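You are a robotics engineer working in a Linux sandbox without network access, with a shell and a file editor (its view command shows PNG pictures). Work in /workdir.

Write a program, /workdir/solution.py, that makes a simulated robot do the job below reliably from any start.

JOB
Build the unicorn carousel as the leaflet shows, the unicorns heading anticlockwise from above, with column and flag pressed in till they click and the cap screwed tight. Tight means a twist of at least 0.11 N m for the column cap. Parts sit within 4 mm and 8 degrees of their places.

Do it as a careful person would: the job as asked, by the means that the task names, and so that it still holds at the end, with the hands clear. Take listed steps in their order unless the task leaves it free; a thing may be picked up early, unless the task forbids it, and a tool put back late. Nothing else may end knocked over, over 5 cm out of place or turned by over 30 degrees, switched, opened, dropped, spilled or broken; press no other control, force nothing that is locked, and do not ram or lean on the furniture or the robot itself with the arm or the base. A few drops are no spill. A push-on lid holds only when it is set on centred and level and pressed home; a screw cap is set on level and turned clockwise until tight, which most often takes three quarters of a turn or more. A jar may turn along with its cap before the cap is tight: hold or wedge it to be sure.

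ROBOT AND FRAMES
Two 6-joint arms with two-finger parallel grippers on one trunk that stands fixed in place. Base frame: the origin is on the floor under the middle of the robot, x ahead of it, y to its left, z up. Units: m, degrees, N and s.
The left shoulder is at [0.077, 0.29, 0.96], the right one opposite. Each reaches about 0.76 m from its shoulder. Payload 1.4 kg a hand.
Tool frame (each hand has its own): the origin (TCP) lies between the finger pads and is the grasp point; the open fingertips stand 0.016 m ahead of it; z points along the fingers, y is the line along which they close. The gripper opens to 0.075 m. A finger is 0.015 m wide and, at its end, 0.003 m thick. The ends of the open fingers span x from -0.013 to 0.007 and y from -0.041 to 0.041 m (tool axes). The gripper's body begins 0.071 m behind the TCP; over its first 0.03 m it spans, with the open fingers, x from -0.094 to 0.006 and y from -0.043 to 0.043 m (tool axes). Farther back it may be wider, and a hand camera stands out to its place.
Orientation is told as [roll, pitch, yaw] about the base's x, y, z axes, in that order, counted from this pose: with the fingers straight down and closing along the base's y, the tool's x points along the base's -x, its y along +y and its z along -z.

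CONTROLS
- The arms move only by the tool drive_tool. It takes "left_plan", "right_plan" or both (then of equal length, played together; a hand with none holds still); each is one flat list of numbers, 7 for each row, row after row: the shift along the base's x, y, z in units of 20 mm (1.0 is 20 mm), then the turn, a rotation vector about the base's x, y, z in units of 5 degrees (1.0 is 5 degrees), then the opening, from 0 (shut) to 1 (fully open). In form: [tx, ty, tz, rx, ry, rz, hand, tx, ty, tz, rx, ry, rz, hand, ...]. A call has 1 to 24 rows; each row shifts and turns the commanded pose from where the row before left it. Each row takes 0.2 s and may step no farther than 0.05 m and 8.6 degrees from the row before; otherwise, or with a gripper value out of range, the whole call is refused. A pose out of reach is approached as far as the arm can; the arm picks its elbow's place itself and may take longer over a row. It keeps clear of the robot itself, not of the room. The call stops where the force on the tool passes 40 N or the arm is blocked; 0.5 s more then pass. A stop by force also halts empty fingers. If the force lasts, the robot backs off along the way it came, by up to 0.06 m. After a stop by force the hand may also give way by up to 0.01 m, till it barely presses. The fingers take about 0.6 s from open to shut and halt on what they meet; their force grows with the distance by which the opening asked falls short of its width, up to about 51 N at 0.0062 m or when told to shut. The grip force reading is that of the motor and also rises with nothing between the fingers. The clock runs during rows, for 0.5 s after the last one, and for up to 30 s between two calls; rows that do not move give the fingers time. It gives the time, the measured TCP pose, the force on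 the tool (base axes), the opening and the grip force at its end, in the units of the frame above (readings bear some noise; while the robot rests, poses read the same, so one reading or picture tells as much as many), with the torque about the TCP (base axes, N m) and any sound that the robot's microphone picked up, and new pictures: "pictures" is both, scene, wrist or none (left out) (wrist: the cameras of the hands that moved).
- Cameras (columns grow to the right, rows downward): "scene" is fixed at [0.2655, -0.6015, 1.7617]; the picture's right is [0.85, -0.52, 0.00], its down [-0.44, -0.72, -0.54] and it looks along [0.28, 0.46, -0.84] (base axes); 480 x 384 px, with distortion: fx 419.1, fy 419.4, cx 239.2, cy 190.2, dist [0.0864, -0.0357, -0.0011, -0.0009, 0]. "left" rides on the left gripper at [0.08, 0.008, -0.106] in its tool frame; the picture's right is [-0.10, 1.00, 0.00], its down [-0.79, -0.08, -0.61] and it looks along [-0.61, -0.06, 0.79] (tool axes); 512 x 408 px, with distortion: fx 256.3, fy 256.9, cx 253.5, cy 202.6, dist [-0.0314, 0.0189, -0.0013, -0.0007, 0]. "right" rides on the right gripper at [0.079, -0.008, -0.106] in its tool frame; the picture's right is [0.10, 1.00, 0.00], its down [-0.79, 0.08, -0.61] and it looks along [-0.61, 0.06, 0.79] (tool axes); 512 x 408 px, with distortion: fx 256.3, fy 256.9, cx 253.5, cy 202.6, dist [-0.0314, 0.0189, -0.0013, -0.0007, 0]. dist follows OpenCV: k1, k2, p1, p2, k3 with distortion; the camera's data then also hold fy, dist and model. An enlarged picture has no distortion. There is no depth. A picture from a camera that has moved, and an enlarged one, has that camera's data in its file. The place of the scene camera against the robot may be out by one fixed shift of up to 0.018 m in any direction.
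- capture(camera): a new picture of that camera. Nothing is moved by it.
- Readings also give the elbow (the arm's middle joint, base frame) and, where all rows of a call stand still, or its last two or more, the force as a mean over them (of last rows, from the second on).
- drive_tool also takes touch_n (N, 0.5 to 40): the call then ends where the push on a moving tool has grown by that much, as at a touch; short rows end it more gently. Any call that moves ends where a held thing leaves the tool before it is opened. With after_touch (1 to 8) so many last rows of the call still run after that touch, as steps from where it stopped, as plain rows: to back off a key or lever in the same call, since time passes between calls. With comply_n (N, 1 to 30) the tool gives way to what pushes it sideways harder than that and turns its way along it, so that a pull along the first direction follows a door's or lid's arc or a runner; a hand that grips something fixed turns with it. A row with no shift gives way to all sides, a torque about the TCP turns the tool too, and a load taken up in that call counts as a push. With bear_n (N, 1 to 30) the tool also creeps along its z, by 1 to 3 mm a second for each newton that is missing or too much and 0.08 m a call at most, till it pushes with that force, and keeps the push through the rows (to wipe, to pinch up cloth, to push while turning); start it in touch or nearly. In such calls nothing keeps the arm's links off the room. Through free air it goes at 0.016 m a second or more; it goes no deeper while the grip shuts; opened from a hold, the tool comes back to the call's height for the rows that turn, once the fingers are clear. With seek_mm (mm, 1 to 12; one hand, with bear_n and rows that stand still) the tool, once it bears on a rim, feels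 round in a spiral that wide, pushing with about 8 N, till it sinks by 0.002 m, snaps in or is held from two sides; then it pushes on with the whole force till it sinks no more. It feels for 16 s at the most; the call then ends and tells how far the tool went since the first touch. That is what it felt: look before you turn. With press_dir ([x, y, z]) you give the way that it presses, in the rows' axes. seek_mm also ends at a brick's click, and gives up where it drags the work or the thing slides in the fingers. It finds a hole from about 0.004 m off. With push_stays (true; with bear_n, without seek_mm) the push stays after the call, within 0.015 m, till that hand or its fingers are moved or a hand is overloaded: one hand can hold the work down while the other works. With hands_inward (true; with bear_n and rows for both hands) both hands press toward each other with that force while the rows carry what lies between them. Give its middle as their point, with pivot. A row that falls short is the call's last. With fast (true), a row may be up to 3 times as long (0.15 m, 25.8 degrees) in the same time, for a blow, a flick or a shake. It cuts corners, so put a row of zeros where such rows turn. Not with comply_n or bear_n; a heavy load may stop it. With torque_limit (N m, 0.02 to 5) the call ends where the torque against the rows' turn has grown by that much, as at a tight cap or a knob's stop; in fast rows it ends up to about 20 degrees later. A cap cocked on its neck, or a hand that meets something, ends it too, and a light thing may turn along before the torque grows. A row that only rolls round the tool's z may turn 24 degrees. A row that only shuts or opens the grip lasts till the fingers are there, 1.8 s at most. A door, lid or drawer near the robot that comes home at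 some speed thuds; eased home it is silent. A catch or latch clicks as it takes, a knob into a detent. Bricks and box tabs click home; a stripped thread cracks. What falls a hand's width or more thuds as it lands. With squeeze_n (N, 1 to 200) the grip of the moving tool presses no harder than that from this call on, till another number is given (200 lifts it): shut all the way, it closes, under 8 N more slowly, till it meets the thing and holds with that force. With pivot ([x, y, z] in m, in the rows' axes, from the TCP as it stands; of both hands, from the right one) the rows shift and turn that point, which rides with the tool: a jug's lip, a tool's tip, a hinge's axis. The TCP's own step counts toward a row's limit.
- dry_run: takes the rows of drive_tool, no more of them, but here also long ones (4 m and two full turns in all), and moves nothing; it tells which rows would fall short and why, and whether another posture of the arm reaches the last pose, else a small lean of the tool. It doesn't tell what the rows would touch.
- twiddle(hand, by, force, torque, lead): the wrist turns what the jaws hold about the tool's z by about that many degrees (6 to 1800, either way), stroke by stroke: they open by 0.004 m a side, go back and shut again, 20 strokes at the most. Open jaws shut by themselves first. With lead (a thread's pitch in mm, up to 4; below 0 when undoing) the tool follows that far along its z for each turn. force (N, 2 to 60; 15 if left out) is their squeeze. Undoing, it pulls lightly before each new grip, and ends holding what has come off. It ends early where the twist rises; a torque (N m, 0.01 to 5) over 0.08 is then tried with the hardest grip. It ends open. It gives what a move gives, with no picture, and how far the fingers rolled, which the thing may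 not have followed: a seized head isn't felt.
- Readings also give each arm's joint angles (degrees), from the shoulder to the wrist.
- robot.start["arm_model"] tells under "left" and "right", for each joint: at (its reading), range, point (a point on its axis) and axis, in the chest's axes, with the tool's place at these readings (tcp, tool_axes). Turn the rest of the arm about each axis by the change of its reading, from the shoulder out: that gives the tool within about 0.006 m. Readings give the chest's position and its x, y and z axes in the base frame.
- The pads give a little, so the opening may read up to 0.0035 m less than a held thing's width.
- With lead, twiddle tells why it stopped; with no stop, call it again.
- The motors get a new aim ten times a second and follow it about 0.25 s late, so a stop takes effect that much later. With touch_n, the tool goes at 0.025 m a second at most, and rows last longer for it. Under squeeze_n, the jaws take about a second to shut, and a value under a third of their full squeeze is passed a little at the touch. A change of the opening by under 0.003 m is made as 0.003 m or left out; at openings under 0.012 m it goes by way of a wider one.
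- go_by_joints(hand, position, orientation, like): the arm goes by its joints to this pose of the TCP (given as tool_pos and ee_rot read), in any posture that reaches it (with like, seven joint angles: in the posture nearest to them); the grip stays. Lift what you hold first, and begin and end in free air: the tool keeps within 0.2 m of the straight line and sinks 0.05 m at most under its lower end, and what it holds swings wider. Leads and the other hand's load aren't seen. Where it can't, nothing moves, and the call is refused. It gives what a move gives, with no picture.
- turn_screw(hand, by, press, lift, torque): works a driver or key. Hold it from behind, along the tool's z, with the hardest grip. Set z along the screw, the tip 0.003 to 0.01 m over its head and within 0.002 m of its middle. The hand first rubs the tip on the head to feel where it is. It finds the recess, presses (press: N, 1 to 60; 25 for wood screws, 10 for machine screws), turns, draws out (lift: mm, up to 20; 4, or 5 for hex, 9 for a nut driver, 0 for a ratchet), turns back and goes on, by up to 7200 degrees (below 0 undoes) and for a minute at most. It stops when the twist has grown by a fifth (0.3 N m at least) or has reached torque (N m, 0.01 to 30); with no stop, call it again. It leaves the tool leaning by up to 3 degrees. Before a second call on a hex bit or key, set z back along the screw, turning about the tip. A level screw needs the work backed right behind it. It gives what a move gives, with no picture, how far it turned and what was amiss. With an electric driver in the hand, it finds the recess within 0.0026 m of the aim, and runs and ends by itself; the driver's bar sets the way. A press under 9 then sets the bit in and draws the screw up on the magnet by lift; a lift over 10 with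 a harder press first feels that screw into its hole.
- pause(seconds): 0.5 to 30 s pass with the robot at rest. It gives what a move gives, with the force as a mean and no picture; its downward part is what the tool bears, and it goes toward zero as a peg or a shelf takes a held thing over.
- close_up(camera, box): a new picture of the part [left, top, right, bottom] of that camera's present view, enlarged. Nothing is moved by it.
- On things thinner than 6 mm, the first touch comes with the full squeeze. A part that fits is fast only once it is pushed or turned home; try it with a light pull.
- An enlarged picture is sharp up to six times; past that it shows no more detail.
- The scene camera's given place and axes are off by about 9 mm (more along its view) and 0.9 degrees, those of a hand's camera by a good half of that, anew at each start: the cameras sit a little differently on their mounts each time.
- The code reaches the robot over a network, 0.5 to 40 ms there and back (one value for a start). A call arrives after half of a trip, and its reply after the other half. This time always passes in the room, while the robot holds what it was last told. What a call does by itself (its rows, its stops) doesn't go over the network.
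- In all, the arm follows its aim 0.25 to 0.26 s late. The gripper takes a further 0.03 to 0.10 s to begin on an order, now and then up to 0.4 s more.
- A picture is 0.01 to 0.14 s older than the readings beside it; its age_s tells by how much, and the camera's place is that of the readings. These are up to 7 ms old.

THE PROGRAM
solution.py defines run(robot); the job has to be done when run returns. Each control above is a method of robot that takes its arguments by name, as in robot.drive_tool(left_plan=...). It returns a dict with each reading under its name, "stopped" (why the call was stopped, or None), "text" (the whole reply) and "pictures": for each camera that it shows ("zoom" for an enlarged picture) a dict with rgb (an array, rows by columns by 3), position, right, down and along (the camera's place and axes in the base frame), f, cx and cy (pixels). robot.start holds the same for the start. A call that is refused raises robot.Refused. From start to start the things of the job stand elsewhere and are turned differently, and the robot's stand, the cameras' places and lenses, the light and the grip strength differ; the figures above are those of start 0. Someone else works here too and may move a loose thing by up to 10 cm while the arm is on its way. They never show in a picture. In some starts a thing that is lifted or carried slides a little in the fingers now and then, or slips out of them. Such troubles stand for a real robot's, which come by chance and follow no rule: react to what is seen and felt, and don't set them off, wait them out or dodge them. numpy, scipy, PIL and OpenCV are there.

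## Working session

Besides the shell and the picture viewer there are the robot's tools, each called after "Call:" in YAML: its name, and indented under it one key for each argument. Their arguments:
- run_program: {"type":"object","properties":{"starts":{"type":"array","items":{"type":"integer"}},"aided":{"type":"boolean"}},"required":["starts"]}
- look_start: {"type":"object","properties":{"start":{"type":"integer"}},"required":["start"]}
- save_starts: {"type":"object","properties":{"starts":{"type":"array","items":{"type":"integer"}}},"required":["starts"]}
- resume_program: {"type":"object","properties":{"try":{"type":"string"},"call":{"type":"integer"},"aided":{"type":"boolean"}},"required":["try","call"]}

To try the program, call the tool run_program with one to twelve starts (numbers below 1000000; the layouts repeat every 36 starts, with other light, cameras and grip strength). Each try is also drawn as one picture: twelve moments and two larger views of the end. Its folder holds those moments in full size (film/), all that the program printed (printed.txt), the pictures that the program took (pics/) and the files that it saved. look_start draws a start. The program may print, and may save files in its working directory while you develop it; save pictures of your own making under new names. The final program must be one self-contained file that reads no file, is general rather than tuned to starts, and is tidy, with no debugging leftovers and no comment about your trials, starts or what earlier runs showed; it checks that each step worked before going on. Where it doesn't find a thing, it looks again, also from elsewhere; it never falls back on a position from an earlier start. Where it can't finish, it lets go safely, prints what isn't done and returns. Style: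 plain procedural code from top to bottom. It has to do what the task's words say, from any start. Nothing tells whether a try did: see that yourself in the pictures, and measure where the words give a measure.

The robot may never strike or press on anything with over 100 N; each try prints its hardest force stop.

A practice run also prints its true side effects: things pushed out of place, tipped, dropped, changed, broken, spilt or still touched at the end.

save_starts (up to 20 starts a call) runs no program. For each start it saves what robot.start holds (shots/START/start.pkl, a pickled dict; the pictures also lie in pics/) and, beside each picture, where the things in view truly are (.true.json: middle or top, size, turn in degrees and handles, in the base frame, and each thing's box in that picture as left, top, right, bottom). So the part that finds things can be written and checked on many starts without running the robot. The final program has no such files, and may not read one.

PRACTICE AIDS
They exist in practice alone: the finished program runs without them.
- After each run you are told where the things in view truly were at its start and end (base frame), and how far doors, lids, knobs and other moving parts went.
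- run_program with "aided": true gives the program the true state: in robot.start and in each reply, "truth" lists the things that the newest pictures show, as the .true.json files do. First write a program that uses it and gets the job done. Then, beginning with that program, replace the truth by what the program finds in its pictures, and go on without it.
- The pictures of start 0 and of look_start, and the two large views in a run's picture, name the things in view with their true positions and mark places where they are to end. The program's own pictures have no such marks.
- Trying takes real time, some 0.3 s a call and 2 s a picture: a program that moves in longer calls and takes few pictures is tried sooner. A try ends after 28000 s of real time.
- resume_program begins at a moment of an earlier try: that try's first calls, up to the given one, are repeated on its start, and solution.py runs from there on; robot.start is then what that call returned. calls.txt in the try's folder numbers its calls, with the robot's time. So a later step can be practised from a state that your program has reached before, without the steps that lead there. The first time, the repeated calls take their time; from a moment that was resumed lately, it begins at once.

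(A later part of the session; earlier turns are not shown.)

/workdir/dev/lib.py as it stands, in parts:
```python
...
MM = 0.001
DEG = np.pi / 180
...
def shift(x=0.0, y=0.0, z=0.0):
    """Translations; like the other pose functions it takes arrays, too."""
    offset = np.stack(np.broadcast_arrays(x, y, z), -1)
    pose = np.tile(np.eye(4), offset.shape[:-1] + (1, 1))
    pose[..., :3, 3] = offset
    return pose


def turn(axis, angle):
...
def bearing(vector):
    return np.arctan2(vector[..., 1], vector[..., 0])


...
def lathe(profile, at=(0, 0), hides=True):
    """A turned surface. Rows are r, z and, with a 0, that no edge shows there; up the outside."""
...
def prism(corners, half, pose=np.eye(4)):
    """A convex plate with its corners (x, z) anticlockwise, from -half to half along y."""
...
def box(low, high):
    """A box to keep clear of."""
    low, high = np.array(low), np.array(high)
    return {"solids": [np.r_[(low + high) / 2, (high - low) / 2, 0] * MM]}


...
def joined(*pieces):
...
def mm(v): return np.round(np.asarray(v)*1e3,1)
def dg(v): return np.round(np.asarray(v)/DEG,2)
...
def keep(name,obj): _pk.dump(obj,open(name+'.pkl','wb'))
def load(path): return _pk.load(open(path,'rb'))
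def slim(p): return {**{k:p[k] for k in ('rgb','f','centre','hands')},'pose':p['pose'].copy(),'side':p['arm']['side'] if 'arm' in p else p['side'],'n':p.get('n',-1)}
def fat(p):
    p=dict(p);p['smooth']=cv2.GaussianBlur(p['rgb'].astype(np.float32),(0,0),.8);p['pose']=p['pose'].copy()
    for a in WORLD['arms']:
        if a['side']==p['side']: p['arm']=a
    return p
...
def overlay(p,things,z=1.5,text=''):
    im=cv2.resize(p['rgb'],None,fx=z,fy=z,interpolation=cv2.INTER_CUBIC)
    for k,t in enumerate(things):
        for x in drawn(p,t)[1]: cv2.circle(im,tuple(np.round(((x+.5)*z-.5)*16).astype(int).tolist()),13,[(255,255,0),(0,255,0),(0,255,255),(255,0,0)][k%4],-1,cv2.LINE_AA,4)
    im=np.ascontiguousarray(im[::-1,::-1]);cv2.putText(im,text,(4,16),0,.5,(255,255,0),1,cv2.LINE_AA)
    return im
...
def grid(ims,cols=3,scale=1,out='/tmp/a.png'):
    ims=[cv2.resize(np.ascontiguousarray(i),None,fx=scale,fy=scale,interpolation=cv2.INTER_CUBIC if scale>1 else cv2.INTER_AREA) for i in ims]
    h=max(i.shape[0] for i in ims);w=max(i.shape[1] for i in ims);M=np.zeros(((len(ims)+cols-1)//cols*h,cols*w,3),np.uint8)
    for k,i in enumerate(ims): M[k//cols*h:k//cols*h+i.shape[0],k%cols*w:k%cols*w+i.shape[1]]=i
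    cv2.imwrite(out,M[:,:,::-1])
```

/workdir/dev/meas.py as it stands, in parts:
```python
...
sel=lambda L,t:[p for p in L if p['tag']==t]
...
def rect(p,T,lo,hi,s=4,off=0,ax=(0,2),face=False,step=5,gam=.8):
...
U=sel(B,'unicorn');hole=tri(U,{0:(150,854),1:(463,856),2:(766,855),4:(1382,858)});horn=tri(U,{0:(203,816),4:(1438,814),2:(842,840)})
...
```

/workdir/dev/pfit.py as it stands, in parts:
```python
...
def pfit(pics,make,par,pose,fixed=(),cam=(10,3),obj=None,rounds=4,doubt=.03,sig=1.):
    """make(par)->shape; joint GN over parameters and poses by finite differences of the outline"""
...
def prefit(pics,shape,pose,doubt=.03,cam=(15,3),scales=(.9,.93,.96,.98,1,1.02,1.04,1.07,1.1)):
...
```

```bash
cd /workdir; cat dev/debug.py dev/t_cal.py dev/t_parts.py dev/pfit.py dev/meas.py dev/rect.py build.py; ls runs/016_start0; cat shots/0/pics/*scene*.true.json | head -c 3500
```

```text
import pickle as _pk, time as _tm, os as _os
np.set_printoptions(precision=2,suppress=True,linewidth=170)
_DBG={'calls':0,'pics':[],'t0':_tm.time()}
def say(*a):
    with open('log.txt','a') as f: print(f"[{_DBG['calls']}|{WORLD.get('reply',{}).get('clock',0):.0f}]",*a,file=f)
def trace(arm,plan,reply):
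    _DBG['calls']+=1
    if reply['stopped'] or reply.get('sound'): say('EVENT',arm['side'],reply['stopped'],reply.get('sound'))
def mm(v): return np.round(np.asarray(v)*1e3,1)
def dg(v): return np.round(np.asarray(v)/DEG,2)
def md(v): return f'{mm(v[:3])}{dg(v[3:])}'
def keep(name,obj): _pk.dump(obj,open(name+'.pkl','wb'))
def load(path): return _pk.load(open(path,'rb'))
def slim(p): return {**{k:p[k] for k in ('rgb','f','centre','hands')},'pose':p['pose'].copy(),'side':p['arm']['side'] if 'arm' in p else p['side'],'n':p.get('n',-1)}
def fat(p):
    p=dict(p);p['smooth']=cv2.GaussianBlur(p['rgb'].astype(np.float32),(0,0),.8);p['pose']=p['pose'].copy()
    for a in WORLD['arms']:
        if a['side']==p['side']: p['arm']=a
    return p
def snapped(p,told):
    _DBG['calls']+=1;p['n']=_DBG['calls'];a=p['arm']
    p['drift']=difference(standing(told['position'],told['along'],told['right']),tool_pose(a['stand'],a['read'])@a['given mount'])
    if _DBG.get('keep'): _DBG['pics'].append(slim(p))
def overlay(p,things,z=1.5,text=''):
    im=cv2.resize(p['rgb'],None,fx=z,fy=z,interpolation=cv2.INTER_CUBIC)
    for k,t in enumerate(things):
        for x in drawn(p,t)[1]: cv2.circle(im,tuple(np.round(((x+.5)*z-.5)*16).astype(int).tolist()),13,[(255,255,0),(0,255,0),(0,255,255),(255,0,0)][k%4],-1,cv2.LINE_AA,4)
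    im=np.ascontiguousarray(im[::-1,::-1]);cv2.putText(im,text,(4,16),0,.5,(255,255,0),1,cv2.LINE_AA)
    return im
def fitted(pictures,searches,cues):
    _DBG['cues']=cues
    if _DBG.get('draw'):
        _os.makedirs('fit',exist_ok=True)
        for i,p in enumerate(pictures):
            ts=[t for t,_ in searches]
            cv2.imwrite(f"fit/{p.get('n',0):04d}.jpg",overlay(p,ts,1,f"{p.get('n')} "+' '.join(f"{t['kind']}:{t['match'][i]:.2f}" for t in ts))[:,:,::-1])
def grid(ims,cols=3,scale=1,out='/tmp/a.png'):
    ims=[cv2.resize(np.ascontiguousarray(i),None,fx=scale,fy=scale,interpolation=cv2.INTER_CUBIC if scale>1 else cv2.INTER_AREA) for i in ims]
    h=max(i.shape[0] for i in ims);w=max(i.shape[1] for i in ims);M=np.zeros(((len(ims)+cols-1)//cols*h,cols*w,3),np.uint8)
    for k,i in enumerate(ims): M[k//cols*h:k//cols*h+i.shape[0],k%cols*w:k%cols*w+i.shape[1]]=i
    cv2.imwrite(out,M[:,:,::-1])
def begin(robot):
    WORLD['robot']=robot;WORLD['arms']=[new_arm('left',1,robot.start),new_arm('right',-1,robot.start)];take_readings(robot.start)
def run(robot):
    begin(robot)
    slab={'kind':'slab','shape':joined(box((100,-900,700),(1200,900,885))),'pose':np.eye(4)}
    wall={'kind':'wall','shape':joined(box((0,-260,700),(500,260,1020))),'pose':shift(.55)}
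    stand={'kind':'stand','shape':joined(box((-200,-400,0),(130,400,920))),'pose':np.eye(4)}
    WORLD['things']=[slab,wall,stand]
    L,R=WORLD['arms'];park(R);park(L)
    ps,_=viewpoints(L,np.array([.48,0,TABLE]),.13,(.38,.5),(55,90));go_to_one(L,ps,effort(L,ps))
    p=snap(L);hsv=cv2.cvtColor(p['smooth']/255,cv2.COLOR_RGB2HSV)
    m=(hsv[...,0]>250)&(hsv[...,0]<300)&(hsv[...,1]>.3)&(hsv[...,2]>.2)
    n,lab,st,cen=cv2.connectedComponentsWithStats(m.astype(np.uint8));k=1+st[1:,4].argmax()
    c=on_level(p,cen[k],TABLE+.02);base=new_thing('base',shift(c[0],c[1],TABLE));wall['pose']=shift(c[0]+.16,c[1])
    say('rough',mm(c),L['lens'],R['lens']);_DBG['keep']=1
    t=_tm.time();mis=calibrate(base);print('cal time',round(_tm.time()-t),'misfit',mis.round(1),'base',mm(base['pose'][:3,3]))
    for a,v in zip(WORLD['arms'],WORLD['calibration'][:-2].reshape(2,-1)):
        w=v*CALIBRATION_SPREAD;say(a['side'],'root',md(w[:6]),'mount',md(w[6:12]),'off',dg(w[12:18]),'sag',w[18:24],'play',w[24:],'lag',dg(a['lag']).ravel())
    cal=_DBG['pics'];_DBG['pics']=[];bx=base['pose'][0,3];drift=[]
    for a in (R,L):
        park(other(a))
        for y in (0,.25,.48):
            for x in (bx-.14,bx+.12):
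                c=np.array([x,y*a['sign'],TABLE])
                ps,eyes=viewpoints(a,c,.12,(.36,.55),(40,90))
                if not len(ps): say('no view',c);continue
                go_to_one(a,ps,effort(a,ps)*.3+unit(c-eyes)[:,2]);drift.append(snap(a,c,.17)['drift']);say('tile',c,len(ps),unit(c-_DBG['pics'][-1]['pose'][:3,3]))
        c=np.array([bx+.3,0,.86]);ps,eyes=viewpoints(a,c,.15,(.4,.6),(15,50))
        if len(ps): go_to_one(a,ps,effort(a,ps));snap(a,c,.3)
    say('drift',md(np.abs(drift).max(0)))
    keep('survey',dict(pics=_DBG['pics'],cal=cal,base=base['pose'],arms=WORLD['arms']))
def begin(robot):
    WORLD['robot']=robot;WORLD['arms']=[new_arm('left',1,robot.start),new_arm('right',-1,robot.start)];take_readings(robot.start)
def run(robot):
    begin(robot)
    slab={'kind':'slab','shape':joined(box((100,-900,700),(1200,900,885))),'pose':np.eye(4)}
    wall={'kind':'wall','shape':joined(box((0,-260,700),(500,260,1020))),'pose':shift(.55)}
    stand={'kind':'stand','shape':joined(box((-200,-400,0),(130,400,920))),'pose':np.eye(4)}
    WORLD['things']=[slab,wall,stand]
    L,R=WORLD['arms'];park(R);park(L)
    ps,_=viewpoints(L,np.array([.48,0,TABLE]),.13,(.38,.5),(55,90));go_to_one(L,ps,effort(L,ps))
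    p=snap(L);hsv=cv2.cvtColor(p['smooth']/255,cv2.COLOR_RGB2HSV)
    m=(hsv[...,0]>250)&(hsv[...,0]<300)&(hsv[...,1]>.3)&(hsv[...,2]>.2)
    n,lab,st,cen=cv2.connectedComponentsWithStats(m.astype(np.uint8));k=1+st[1:,4].argmax()
    c=on_level(p,cen[k],TABLE+.02);base=new_thing('base',shift(c[0],c[1],TABLE));wall['pose']=shift(c[0]+.16,c[1])
    say('rough',mm(c),L['lens'],R['lens']);_DBG['keep']=1
    t=_tm.time();mis=calibrate(base);print('cal time',round(_tm.time()-t),'misfit',mis.round(1),'base',mm(base['pose'][:3,3]))
    for a,v in zip(WORLD['arms'],WORLD['calibration'][:-2].reshape(2,-1)):
        w=v*CALIBRATION_SPREAD;say(a['side'],'root',md(w[:6]),'mount',md(w[6:12]),'off',dg(w[12:18]),'sag',w[18:24],'play',w[24:],'lag',dg(a['lag']).ravel())

    _DBG['pics']=[];bx=base['pose'][0,3];far=bx>.5;off=base['pose'][:3,3]-([.592,-.027,.74] if far else [.374,-.037,.74])
    T={'column':(.447,-.142,.761,.1),'cap':(.415,.132,.75,.03),'crown':(.499,.381,.757,.032),'flag':(.583,.178,.755,.045),'canopy':(.682,.376,.775,.095),'unicorn':(.502,.33,.779,.05),'straw':(.427,-.12,.76,.03),'short':(.4,-.39,.75,.025),'pole':(.547,-.431,.811,.075),'rboard':(.6,-.35,.75,.2),'lboard':(.62,.25,.75,.2)} if far else {'column':(.267,-.24,.77,.1),'cap':(.494,.224,.76,.03),'crown':(.524,-.05,.752,.032),'flag':(.227,.434,.745,.045),'unicorn':(.317,.207,.779,.05),'canopy':(.495,.37,.776,.095),'rboard':(.39,-.35,.753,.2),'lboard':(.416,.251,.756,.2)}
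    if not far: wall['pose']=shift(.6,0)
    slab['shape']=joined(box((100,-900,700),(1200,900,875)));tags=[]
    for a in (R,L):
        park(other(a))
        for name,(x,y,z,r) in T.items():
            if (y>0)!=(a is L): continue
            c=np.array([x,y,z])+off;been=[]
            for k in range(5 if r<.15 else 3):
                ps,eyes=viewpoints(a,c,min(r,.13),(.2,.36) if r<.15 else (.4,.55),(15,75),count=12000)
                if not len(ps): say('no view',name);continue
                d=unit(eyes-c);cost=-norm(d[:,None]-np.array(been),axis=2).min(1) if been else d[:,2]
                try: go_to_one(a,ps,cost)
                except Trouble: continue
                q0=a['read'].copy();out=[]
                for i in range(2): take_readings(robot.pause(seconds=.5));out.append(dg(a['read']-q0));q0=a['read'].copy()
                if k==0: say('creep',*out)
                p=snap(a,c,r*1.1);been.append(unit(p['pose'][:3,3]-c));_DBG['pics'][-1].update(tag=name,c=c)
    keep('parts',dict(pics=_DBG['pics'],base=base['pose'],arms=WORLD['arms']))
from lib import *
import kin
def old(p): return fat(dict(rgb=p['rgb'],f=p['f'],centre=np.array([p['cx'],p['cy']]),pose=kin.cam_pose(p),hands=np.zeros((1,4)),side=p['cam']))
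def pfit(pics,make,par,pose,fixed=(),cam=(10,3),obj=None,rounds=4,doubt=.03,sig=1.):
    """make(par)->shape; joint GN over parameters and poses by finite differences of the outline"""
    t={'kind':'x','shape':make(par),'pose':pose,'placed':False};names=[k for k in par if k not in fixed]
    bel=[near(p,*cam) for p in pics]+([near(t,*obj)] if obj else [])
    for it in range(rounds):
        t['shape']=make(par);fit(pics,[(t,doubt if it==0 else 0)],bel)
        rows=[];errs=[];n=len(pics);N=6*n+6+len(names)
        for i,p in enumerate(pics):
            c=find_edges(p,t,4 if it<rounds-1 else 3)
            if not c: continue
            e,pw=misfit(c);w=np.sqrt(np.minimum(pw/12,1))/(1+(e/(2 if it<rounds-1 else 1))**2)
            P=carry(t['pose'],c['local']);u=pixels(p,P);J=np.zeros((len(e),N));nn=c['normals']
            for k in range(6):
                d=np.zeros(6);d[k]=1e-6
                J[:,6*i+k]=np.sum(nn*(pixels({**p,'pose':nudged(p['pose'],d)},P)-u),1)/1e-6
                J[:,6*n+k]=np.sum(nn*(pixels(p,carry(nudged(t['pose'],d),c['local']))-u),1)/1e-6
            eye=carry(inv(t['pose']),p['pose'][:3,3]);gap=5*norm(middle_of(t)-p['pose'][:3,3])/p['f']
            for k,name in enumerate(names):
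                L,_=outline(make({**par,name:par[name]+.002}),eye,gap);D=norm(c['local'][:,None]-L[None],axis=2);j=D.argmin(1);ok=D.min(1)<1e-5
                J[:,6*n+6+k]=ok*np.sum(nn*(pixels(p,carry(t['pose'],L[j]))-u),1)/.002
            rows.append(J*w[:,None]);errs.append(e*w)
        for i,b in enumerate(bel):
            own=np.kron(np.eye(2),b[2][:3,:3].T)/b[3][:,None];J=np.zeros((6,N));J[:,6*i:6*i+6]=own;rows.append(J*2);errs.append(2*own@difference(b[0]['pose'],b[2]))
        J=np.zeros((N,N));J[6*n+6:,6*n+6:]=np.eye(len(names))/sig
        if not obj: J[6*n:6*n+6,6*n:6*n+6]=np.eye(6)*1e7
        rows.append(J);errs.append(np.zeros(N));A=np.concatenate(rows);C=inv(A.T@A);x=-C@A.T@np.concatenate(errs)
        for k,name in enumerate(names): par[name]+=x[6*n+6+k]
        for i,p in enumerate(pics): p['pose']=nudged(p['pose'],x[6*i:6*i+6])
        t['pose']=nudged(t['pose'],x[6*n:6*n+6])
    t['shape']=make(par);fit(pics,[(t,0)],bel)
    print('match',t['match'],{k:(round(float(par[k]),2),round(float(np.sqrt(C[6*n+6+i,6*n+6+i])),2)) for i,k in enumerate(names)},'pose',mm(t['pose'][:3,3]),t['pose'][:3,2].round(3))
    return t
def prefit(pics,shape,pose,doubt=.03,cam=(15,3),scales=(.9,.93,.96,.98,1,1.02,1.04,1.07,1.1)):
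    t={'kind':'x','shape':shape,'pose':pose,'placed':False}
    for p in pics:
        C=p['pose'].copy();best=(-1,)
        for s in scales:
            p['pose']=C.copy();p['pose'][:3,3]=middle_of(t)+s*(C[:3,3]-middle_of(t));fit([p],[(t,doubt)],[near(p,*cam)])
            if t['match'][0]>best[0]: best=(t['match'][0],s,p['pose'])
        p['pose']=best[2];print(np.round(best[:2],2),end=' ')
    print()
from pfit import *
A=[fat(p) for p in load('../runs/016_start0/parts.pkl')['pics']];B=[fat(p) for p in load('../runs/016_start3/parts.pkl')['pics']]
sel=lambda L,t:[p for p in L if p['tag']==t]
def tri(pics,clicks,s=.6):
    M=np.zeros((3,3));b=np.zeros(3);w,h=round(512*s),round(408*s)
    for i,(x,y) in clicks.items():
        p=pics[i];d=rays(p,np.array([511-(x%w+.5)/s+.5,407-(y%h+.5)/s+.5]));P=np.eye(3)-np.outer(d,d);M+=P;b+=P@p['pose'][:3,3]
    return np.linalg.solve(M,b)
def rect(p,T,lo,hi,s=4,off=0,ax=(0,2),face=False,step=5,gam=.8):
    if face: T=T@turn(Z,bearing(carry(inv(T),p['pose'][:3,3]))+np.pi/2)
    a=np.arange(lo[0],hi[0],1/s);b=np.arange(hi[1],lo[1],-1/s);Aa,Bb=np.meshgrid(a,b)
    P=np.full(Aa.shape+(3,),float(off));P[...,ax[0]]=Aa;P[...,ax[1]]=Bb
    im=sample(p['rgb'],pixels(p,carry(T,P*MM)));im=(255*(im/255)**gam).astype(np.uint8);ov=im.copy()
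    for x in range(int(np.ceil(lo[0]/step))*step,int(hi[0]),step):
        X_=int((x-lo[0])*s);cv2.line(ov,(X_,0),(X_,im.shape[0]),(255,255,0) if x%(2*step)==0 else (0,255,255),1)
        if x%(2*step)==0: cv2.putText(im,str(x),(X_+2,12),0,.4,(255,0,0),1)
    for y in range(int(np.ceil(lo[1]/step))*step,int(hi[1]),step):
        Y_=int((hi[1]-y)*s);cv2.line(ov,(0,Y_),(im.shape[1],Y_),(255,255,0) if y%(2*step)==0 else (0,255,255),1)
        if y%(2*step)==0: cv2.putText(im,str(y),(2,Y_-2),0,.4,(255,0,0),1)
    return cv2.addWeighted(im,.8,ov,.2,0)
F=sel(B,'flag');tip=tri(F,{2:(781,551),3:(1063,546),0:(173,569)});top=tri(F,{2:(711,666),3:(1024,662),0:(77,610)});pt=tri(F,{0:(144,659),2:(780,681),3:(1107,670)})
TF=standing(tip,top-tip,pt-top)
C=sel(A,'column');ctop=tri(C,{1:(376,146),2:(795,127),4:(1405,52)});cbot=tri(C,{0:(100,191),3:(1108,203),4:(1352,210)});TC=standing(cbot,ctop-cbot)
U=sel(B,'unicorn');hole=tri(U,{0:(150,854),1:(463,856),2:(766,855),4:(1382,858)});horn=tri(U,{0:(203,816),4:(1438,814),2:(842,840)})
TU=shift(hole[0],hole[1],.749)@turn(Z,bearing(horn-hole))
from fit import *
def rect(p,C,T,ax,lo,hi,s=4,off=0,step=10):
    # ax=(i,j): object axes shown right, up; lo,hi in mm
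    a=np.arange(lo[0],hi[0],1/s);b=np.arange(hi[1],lo[1],-1/s);A,Bb=np.meshgrid(a,b)
    P=np.full(A.shape+(3,),float(off));P[...,ax[0]]=A;P[...,ax[1]]=Bb
    u=project(p,xf(T,P.reshape(-1,3)*MM),C).reshape(A.shape+(2,));im=sample(p['rgb'],u)
    im=(255*(im/255)**.6).astype(np.uint8);ov=im.copy()
    for x in range(int(np.ceil(lo[0]/step))*step,int(hi[0]),step):
        X=int((x-lo[0])*s);cv2.line(ov,(X,0),(X,im.shape[0]),(255,255,0) if x%(5*step)==0 else (0,255,255),1)
        if x%(2*step)==0: cv2.putText(im,str(x),(X+2,12),0,.4,(255,0,0),1)
    for y in range(int(np.ceil(lo[1]/step))*step,int(hi[1]),step):
        Y=int((hi[1]-y)*s);cv2.line(ov,(0,Y),(im.shape[1],Y),(255,255,0) if y%(5*step)==0 else (0,255,255),1)
        if y%(2*step)==0: cv2.putText(im,str(y),(2,Y-2),0,.4,(255,0,0),1)
    return cv2.addWeighted(im,.75,ov,.25,0)
#!/usr/bin/env python3
import sys,glob,re
arg=sys.argv[1] if len(sys.argv)>1 else ''
parts=[open(f).read().rstrip('\n') for f in sorted(glob.glob('/workdir/src/[0-9]*.py'))]
text='\n\n\n'.join(parts)+'\n'
if arg=='final':
    text=''.join(l for l in text.splitlines(True) if not l.rstrip().endswith('#D'))
else:
    text+='\n'+open('/workdir/dev/debug.py').read()
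    open('/workdir/dev/lib.py','w').write(text)
    if arg=='lib': sys.exit()
    if arg: text+='\n'+open(arg).read()
compile(text,'solution.py','exec')
open('/workdir/solution.py','w').write(text)
calls.txt
film
film.png
log.txt
parts.pkl
pics
printed.txt
solution.py
{"time_s": 0.0, "things": [{"name": "carousel base", "centre": [0.592, -0.027, 0.763], "size": [0.124, 0.124, 0.046], "yaw": -73.0, "tilt": 0, "foot_top_z": [0.74, 0.786], "box": [203, 159, 246, 198]}, {"name": "bearing disc", "centre": [0.679, -0.226, 0.754], "size": [0.05, 0.05, 0.01], "yaw": -39.0, "tilt": 0, "foot_top_z": [0.749, 0.759], "box": [279, 207, 299, 226]}, {"name": "carousel deck", "centre": [0.736, -0.44, 0.764], "size": [0.15, 0.15, 0.031], "yaw": -144.0, "tilt": 0, "foot_top_z": [0.749, 0.78], "box": [326, 241, 389, 301]}, {"name": "carousel pole", "centre": [0.544, -0.281, 0.811], "size": [0.006, 0.006, 0.124], "yaw": -89.0, "tilt": 2, "foot_top_z": [0.749, 0.873], "box": [257, 237, 262, 254]}, {"name": "long straw", "centre": [0.427, -0.12, 0.76], "size": [0.012, 0.012, 0.04], "yaw": -94.0, "tilt": 0, "foot_top_z": [0.74, 0.78], "box": [185, 222, 191, 234]}, {"name": "foam unicorn", "centre": [0.502, 0.33, 0.779], "size": [0.064, 0.012, 0.061], "yaw": -175.0, "tilt": 0, "foot_top_z": [0.749, 0.81], "box": [132, 99, 152, 114]}, {"name": "carousel pole", "centre": [0.545, -0.331, 0.811], "size": [0.006, 0.006, 0.124], "yaw": -89.0, "tilt": 2, "foot_top_z": [0.749, 0.873], "box": [268, 254, 275, 271]}, {"name": "short straw", "centre": [0.4, -0.39, 0.749], "size": [0.012, 0.012, 0.019], "yaw": -148.0, "tilt": 0, "foot_top_z": [0.74, 0.759]}, {"name": "foam unicorn", "centre": [0.507, 0.28, 0.779], "size": [0.064, 0.012, 0.061], "yaw": -175.0, "tilt": 0, "foot_top_z": [0.749, 0.81], "box": [140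, 108, 160, 124]}, {"name": "carousel pole", "centre": [0.546, -0.381, 0.811], "size": [0.006, 0.006, 0.124], "yaw": -89.0, "tilt": 2, "foot_top_z": [0.749, 0.873], "box": [280, 271, 287, 288]}, {"name": "long straw", "centre": [0.564, -0.197, 0.745], "size": [0.012, 0.012, 0.04], "yaw": -1.0, "tilt": 90, "foot_top_z": [0.738, 0.753], "box": [242, 221, 253, 236]}, {"name": "foam unicorn", "centre": [0.511, 0.23, 0.779], "size": [0.064, 0.012, 0.061], "yaw": -175.0, "tilt": 0, "foot_top_z": [0.749, 0.81], "box": [148, 118, 168, 135]}, {"name": "carousel pole", "centre": [0.547, -0.431, 0.811], "size": [0.006, 0.006, 0.124], "yaw": -89.0, "tilt": 2, "foot_top_z": [0.749, 0.873], "box": [292, 290, 300, 305]}, {"name": "short straw", "centre": [0.572, -0.488, 0.758], "size": [0.012, 0.012, 0.019], "yaw": -89.0, "tilt": 0, "foot_top_z": [0.749, 0.768], "box": [313, 317, 319, 325]}, {"name": "foam unicorn", "centre": [0.516, 0.18, 0.779], "size": [0.064, 0.012, 0.061], "yaw": -175.0, "tilt": 0, "foot_top_z": [0.749, 0.81], "box": [157, 129, 177, 145]}, {"name": "striped canopy", "centre": [0.682, 0.376, 0.775], "size": [0.16, 0.16, 0.056], "yaw": -94.0, "tilt": 5, "foot_top_z": [0.738, 0.811], "box": [162, 61, 211, 98]}]}
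```

View /workdir/start0/pics/000_scene.png

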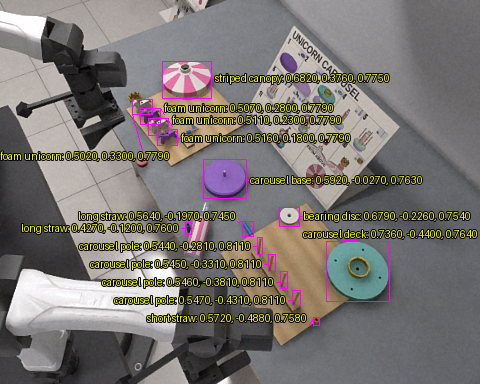

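```bash
cd /workdir/dev; ../build.py lib; cat > /tmp/v.py <<'E'
from meas import *
for L in (A,B):
    import collections;print(collections.Counter(p['tag'] for p in L))
ps=sel(A,'unicorn')+sel(B,'unicorn')
grid([p['rgb'][::-1,::-1] for p in ps],5,.7)
E
PYTHONPATH=. python3 /tmp/v.py
```

```text
Traceback (most recent call last):
  File "/tmp/v.py", line 1, in <module>
    from meas import *
  File "/workdir/dev/meas.py", line 1, in <module>
    from pfit import *
  File "/workdir/dev/pfit.py", line 1, in <module>
    from lib import *
  File "/workdir/dev/lib.py", line 10, in <module>
    import cv2
ModuleNotFoundError: No module named 'cv2'
```

View /tmp/a.png

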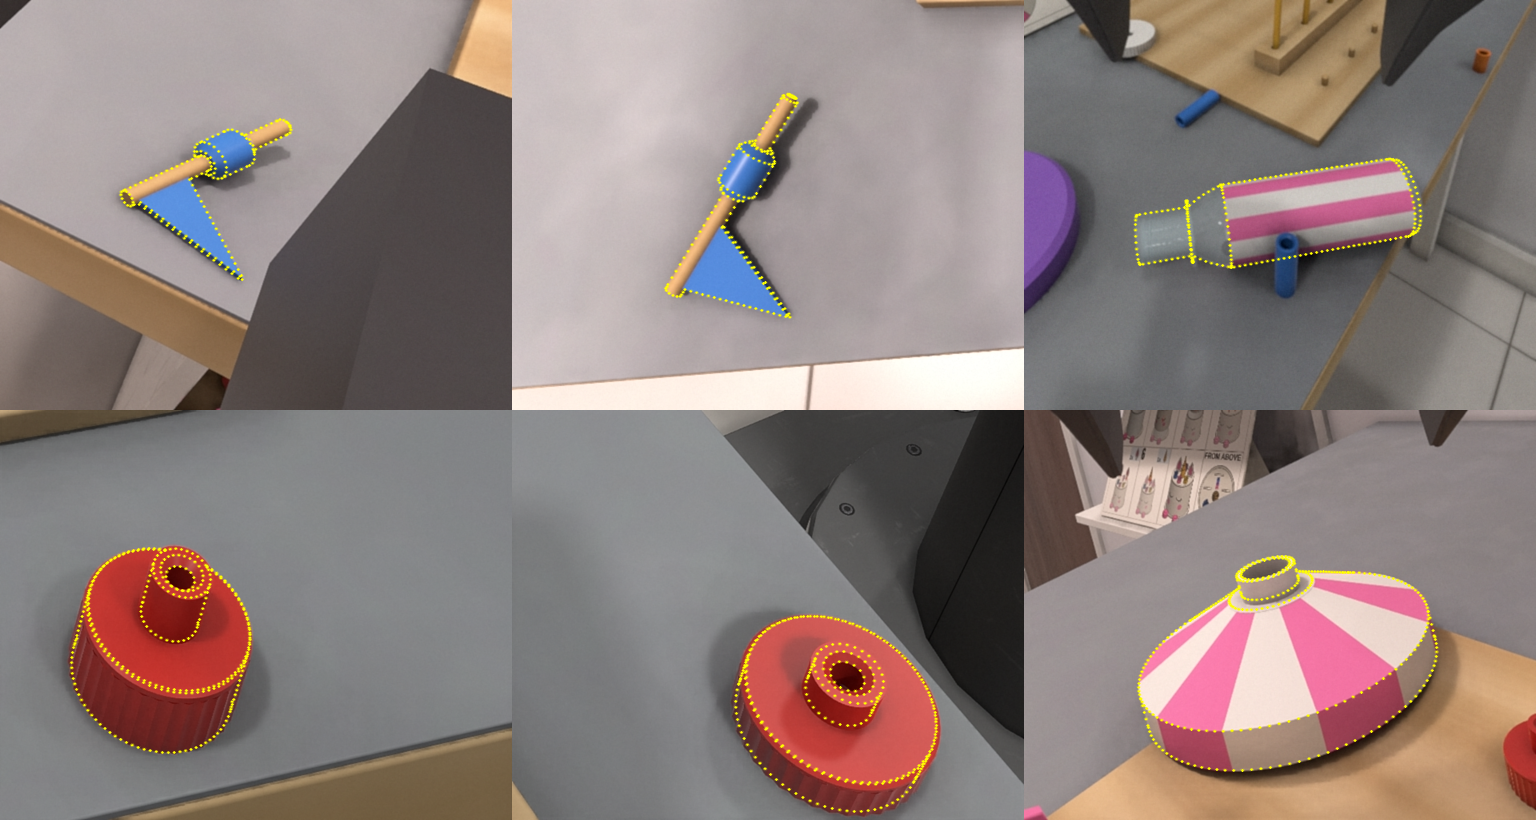

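```bash
cd /workdir/dev; cat > /workdir/py <<'E'
#!/bin/bash
cd /workdir/dev; PYTHONPATH=/workdir/dev:$PYTHONPATH exec python3 "$@"
E
chmod +x /workdir/py; /workdir/py /tmp/v.py
```

```text
Counter({'column': 5, 'straw': 5, 'short': 5, 'pole': 5, 'cap': 5, 'crown': 5, 'flag': 5, 'canopy': 5, 'unicorn': 5, 'rboard': 3, 'lboard': 3})
Counter({'column': 5, 'crown': 5, 'cap': 5, 'flag': 5, 'unicorn': 5, 'canopy': 5, 'rboard': 3, 'lboard': 3})
```

View /tmp/a.png

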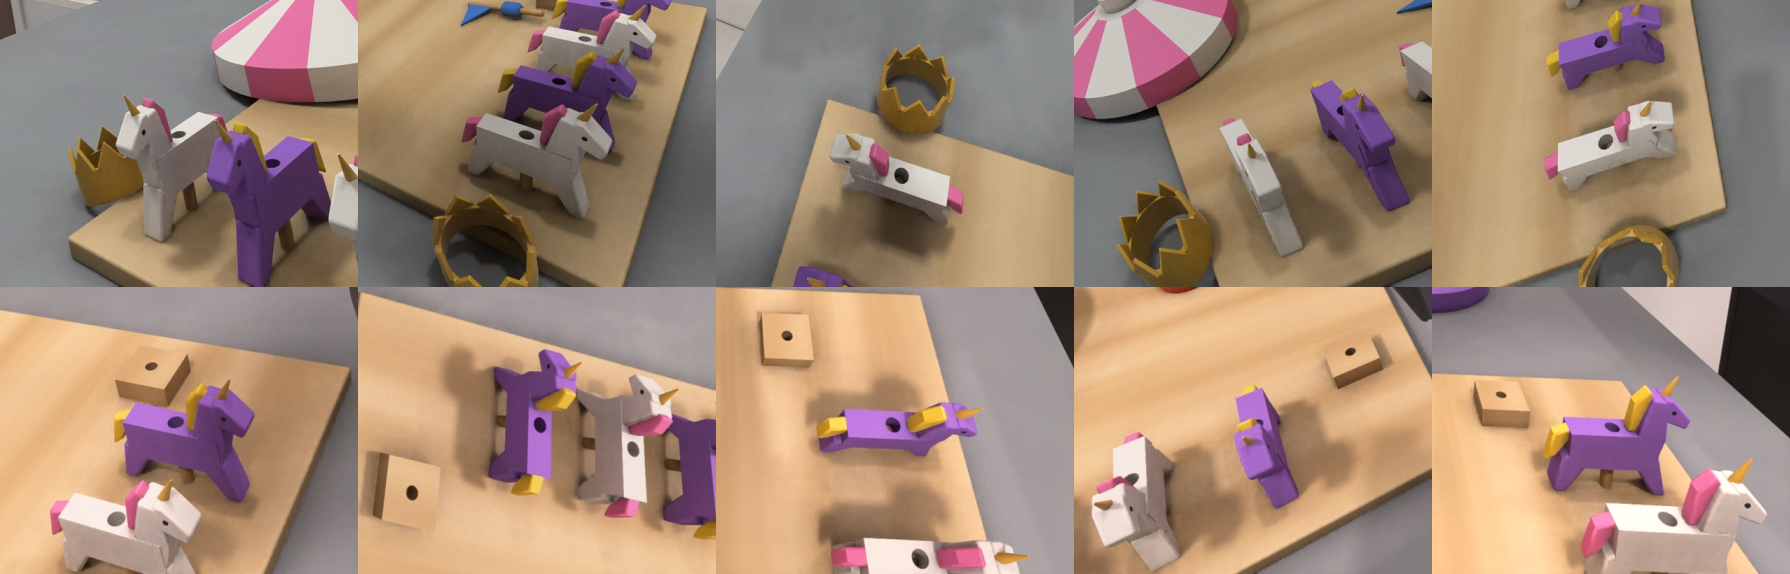

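```bash
cd /workdir/dev; cat > /tmp/v.py <<'E'
from meas import *
# body-only fit
def make(p):
    return joined(prism([(p['x0'],p['z0']),(p['x1'],p['z0']),(p['x1'],p['z1']),(p['x0'],p['z1'])],p['h']),lathe([(p['r']+1,p['z1'],0),(p['r'],p['z1'])],hides=False),box((-20,-6,14),(20,6,34)))
print(mm(hole),mm(horn),dg(bearing(horn-hole)))
T=shift(hole[0],hole[1],hole[2]-.034)@turn(Z,bearing(horn-hole)+0*DEG)
for dy in (-5,0,5):
    TT=T@turn(Z,dy*DEG)
    ims=[rect(U[i],TT,(-36,-36),(40,36),4,34,(0,1)) for i in (0,2,4)]
    grid(ims,3,1,f'/tmp/b{dy}.png')
grid([cv2.imread(f'/tmp/b{dy}.png')[:,:,::-1] for dy in (-5,0,5)],1)
E
/workdir/py /tmp/v.py
```

```text
[309.3 209.5 781.1] [280.9 208.5 807.7] -177.88
```

View /tmp/a.png

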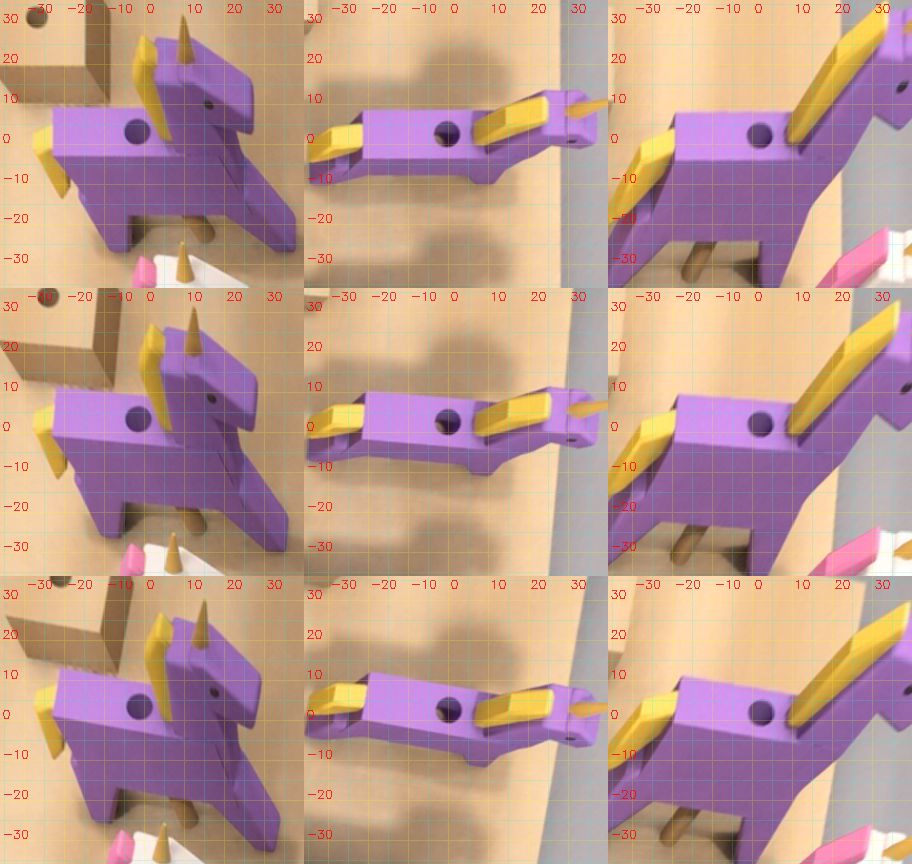

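```bash
cd /workdir/dev; cat > /tmp/v.py <<'E'
from meas import *
def make(p):
    sh=joined(prism([(p['x0'],p['z0']),(p['x1'],p['z0']),(p['x1'],p['z1']),(p['x0'],p['z1'])],p['h']),lathe([(p['r']+1,p['z1'],0),(p['r'],p['z1'])],hides=False),box((-20,-6,14),(20,6,34)))
    L=np.array(sh['lines']);keepl=[]
    for l in L:
        if l[0]>0.01 and l[3]>0.01: continue
        l=l.copy()
        if abs(l[2]-p['z1']*MM)<1e-6 and abs(l[5]-p['z1']*MM)<1e-6: l[[0,3]]=np.minimum(l[[0,3]],.006)
        elif abs(l[2]-l[5])<1e-6:
            if abs(l[0]-l[3])<1e-6: continue
            l[[0,3]]=np.clip(l[[0,3]],-.008,.010)
        else: l[[2,5]]=np.maximum(l[[2,5]],.022)
        keepl.append(l)
    sh['lines']=keepl
    return sh
T=shift(hole[0],hole[1],hole[2]-.034)@turn(Z,bearing(horn-hole)-5*DEG)@shift(-.001,.003)
par=dict(x0=-21,x1=21,z0=15,z1=34,h=6,r=3.4)
prefit(U,make(par),T,.008,cam=(4,1),scales=(.98,1,1.02))
t=pfit(U,make,par,T,fixed=('x1','z1','h'),cam=(2,.7),doubt=0,sig=2)
keep('/tmp/U',([slim(p) for p in U],t['pose']))
ims=[rect(U[i],t['pose'],(-36,-4),(40,68),6,-6,(0,2),gam=.6) for i in (0,4)]+[rect(U[i],t['pose'],(-36,-4),(40,68),6,0,(0,2),gam=.6) for i in (0,4)]+[overlay(U[i],[t],1) for i in (0,4)]
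grid(ims,3)
E
/workdir/py /tmp/v.py
```

```text
[0.96 0.98] [0.95 1.  ] [0.99 1.  ] [0.84 1.02] [0.92 1.  ] 
match [0.961  0.9836 0.9851 0.8393 0.9661] {'x0': (-21.13, 0.09), 'z0': (15.49, 0.11), 'r': (3.2, 0.05)} pose [310.2 206.5 747.1] [-0. -0.  1.]
```

View /tmp/a.png

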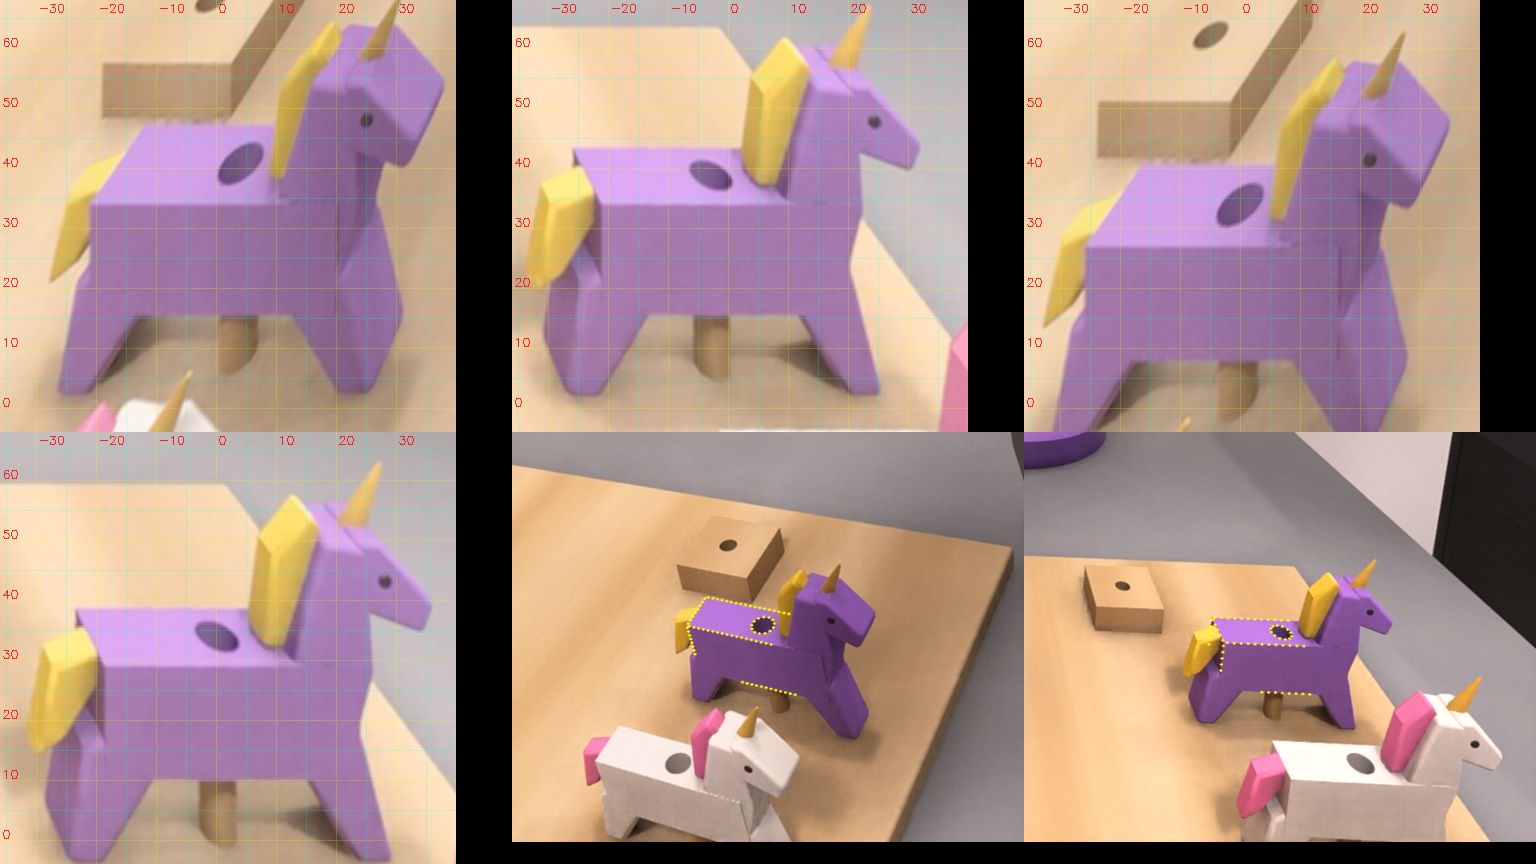

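```bash
cd /workdir/dev; cat > /tmp/v.py <<'E'
from meas import *
ps,T=load('/tmp/U.pkl');U=[fat(p) for p in ps];T=T@shift(z=.002)
P={'rl':[(-26.5,0),(-22,0),(-12,17),(-22.5,20)],'fl':[(20,0),(25,0),(20,22),(10.5,16)],'ne':[(10,31),(21.5,30),(22,44),(20,51),(13,52)],
'he':[(19,42),(30.5,38),(31.5,41),(21,50),(16,49)],'ma':[(6,32),(10,32),(16.5,52),(13,55),(6.5,46)],'ta':[(-31,14),(-28,13),(-21,24),(-22,30),(-27,29)]}
par={f'{k}{i}{c}':v[j] for k,L in P.items() for i,v in enumerate(L) for j,c in enumerate('xz')}
par.update(x0=-21,x1=21,z0=13.5,z1=32,h=6,r=3.2,hm=3,ht=3,hh=5.7,hl=5.8)
def make(p):
    pr=[prism([(p[f'{k}{i}x'],p[f'{k}{i}z']) for i in range(len(L))],{'ma':p['hm'],'ta':p['ht'],'he':p['hh'],'ne':p['hh']}.get(k,p['hl'])) for k,L in P.items()]
    return joined(prism([(p['x0'],p['z0']),(p['x1'],p['z0']),(p['x1'],p['z1']),(p['x0'],p['z1'])],p['h']),*pr,lathe([(p['r']+1,p['z1'],0),(p['r'],p['z1'])],hides=False),box((-30,-6,0),(30,6,60)))
t=pfit(U,make,par,T,fixed=('z1','h'),cam=(1,.4),doubt=0,sig=.5,rounds=6)
keep('/tmp/U2',par)
for k,L in P.items(): print(k,[(round(par[f'{k}{i}x'],1),round(par[f'{k}{i}z'],1)) for i in range(len(L))])
grid([overlay(U[i],[t],1.5)[60:560,130:700] for i in range(5)],3)
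E
/workdir/py /tmp/v.py | sed 's/np.float64//g' | cut -c1-200
```

```text
match [0.7147 0.7279 0.7397 0.7342 0.7326] {'rl0x': (-26.99, 0.11), 'rl0z': (0.0, 0.25), 'rl1x': (-22.5, 0.23), 'rl1z': (-0.64, 0.28), 'rl2x': (-11.09, 0.32), 'rl2z': (16.57, 0.43), 'rl3x': (-22.87, 0
rl [((-27.0), (0.0)), ((-22.5), (-0.6)), ((-11.1), (16.6)), ((-22.9), (20.4))]
fl [((20.1), (-0.0)), ((25.5), (-0.3)), ((19.9), (21.9)), ((10.7), (15.9))]
ne [((10.2), (30.9)), ((22.6), (30.1)), ((22.2), (44.0)), ((20.3), (50.0)), ((12.6), (51.3))]
he [((18.5), (41.4)), ((30.1), (37.4)), ((32.6), (40.9)), ((20.7), (50.6)), ((15.2), (50.0))]
ma [((6.4), (31.8)), ((9.5), (32.7)), ((16.1), (51.1)), ((13.5), (54.3)), ((7.1), (45.3))]
ta [((-30.8), (14.2)), ((-26.9), (12.6)), ((-21.1), (23.1)), ((-21.1), (31.3)), ((-28.0), (28.5))]
```

View /tmp/a.png

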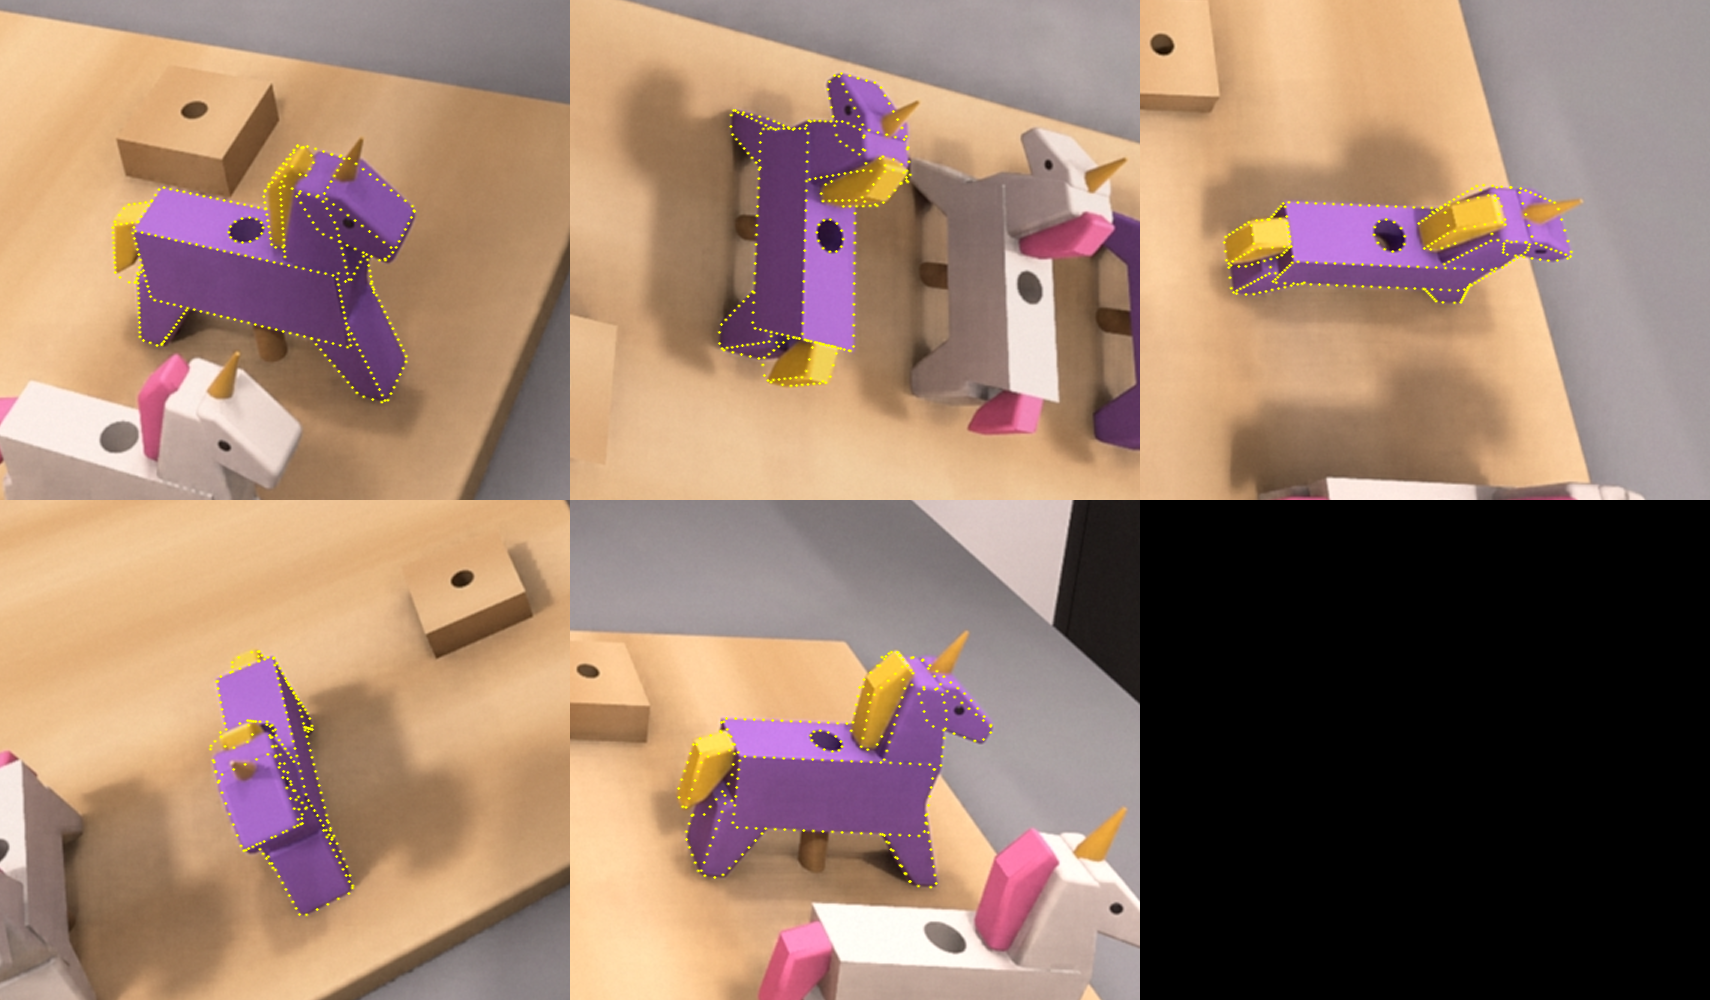

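```bash
cd /workdir/dev; cat > /tmp/v.py <<'E'
from meas import *
print({k:round(v,2) for k,v in load('/tmp/U2.pkl').items() if k in 'x0 x1 z0 r hm ht hh hl'.split()})
ps=sel(A,'crown')+sel(B,'crown')+sel(A,'straw')+sel(A,'short')
grid([p['rgb'][::-1,::-1] for p in ps],5,.6)
E
/workdir/py /tmp/v.py | sed 's/np.float64//g' | cut -c1-200
```

```text
{'x0': (-21.12), 'x1': (20.73), 'z0': (13.56), 'r': (3.2), 'hm': (2.5), 'ht': (2.8), 'hh': (5.21), 'hl': (5.55)}
```

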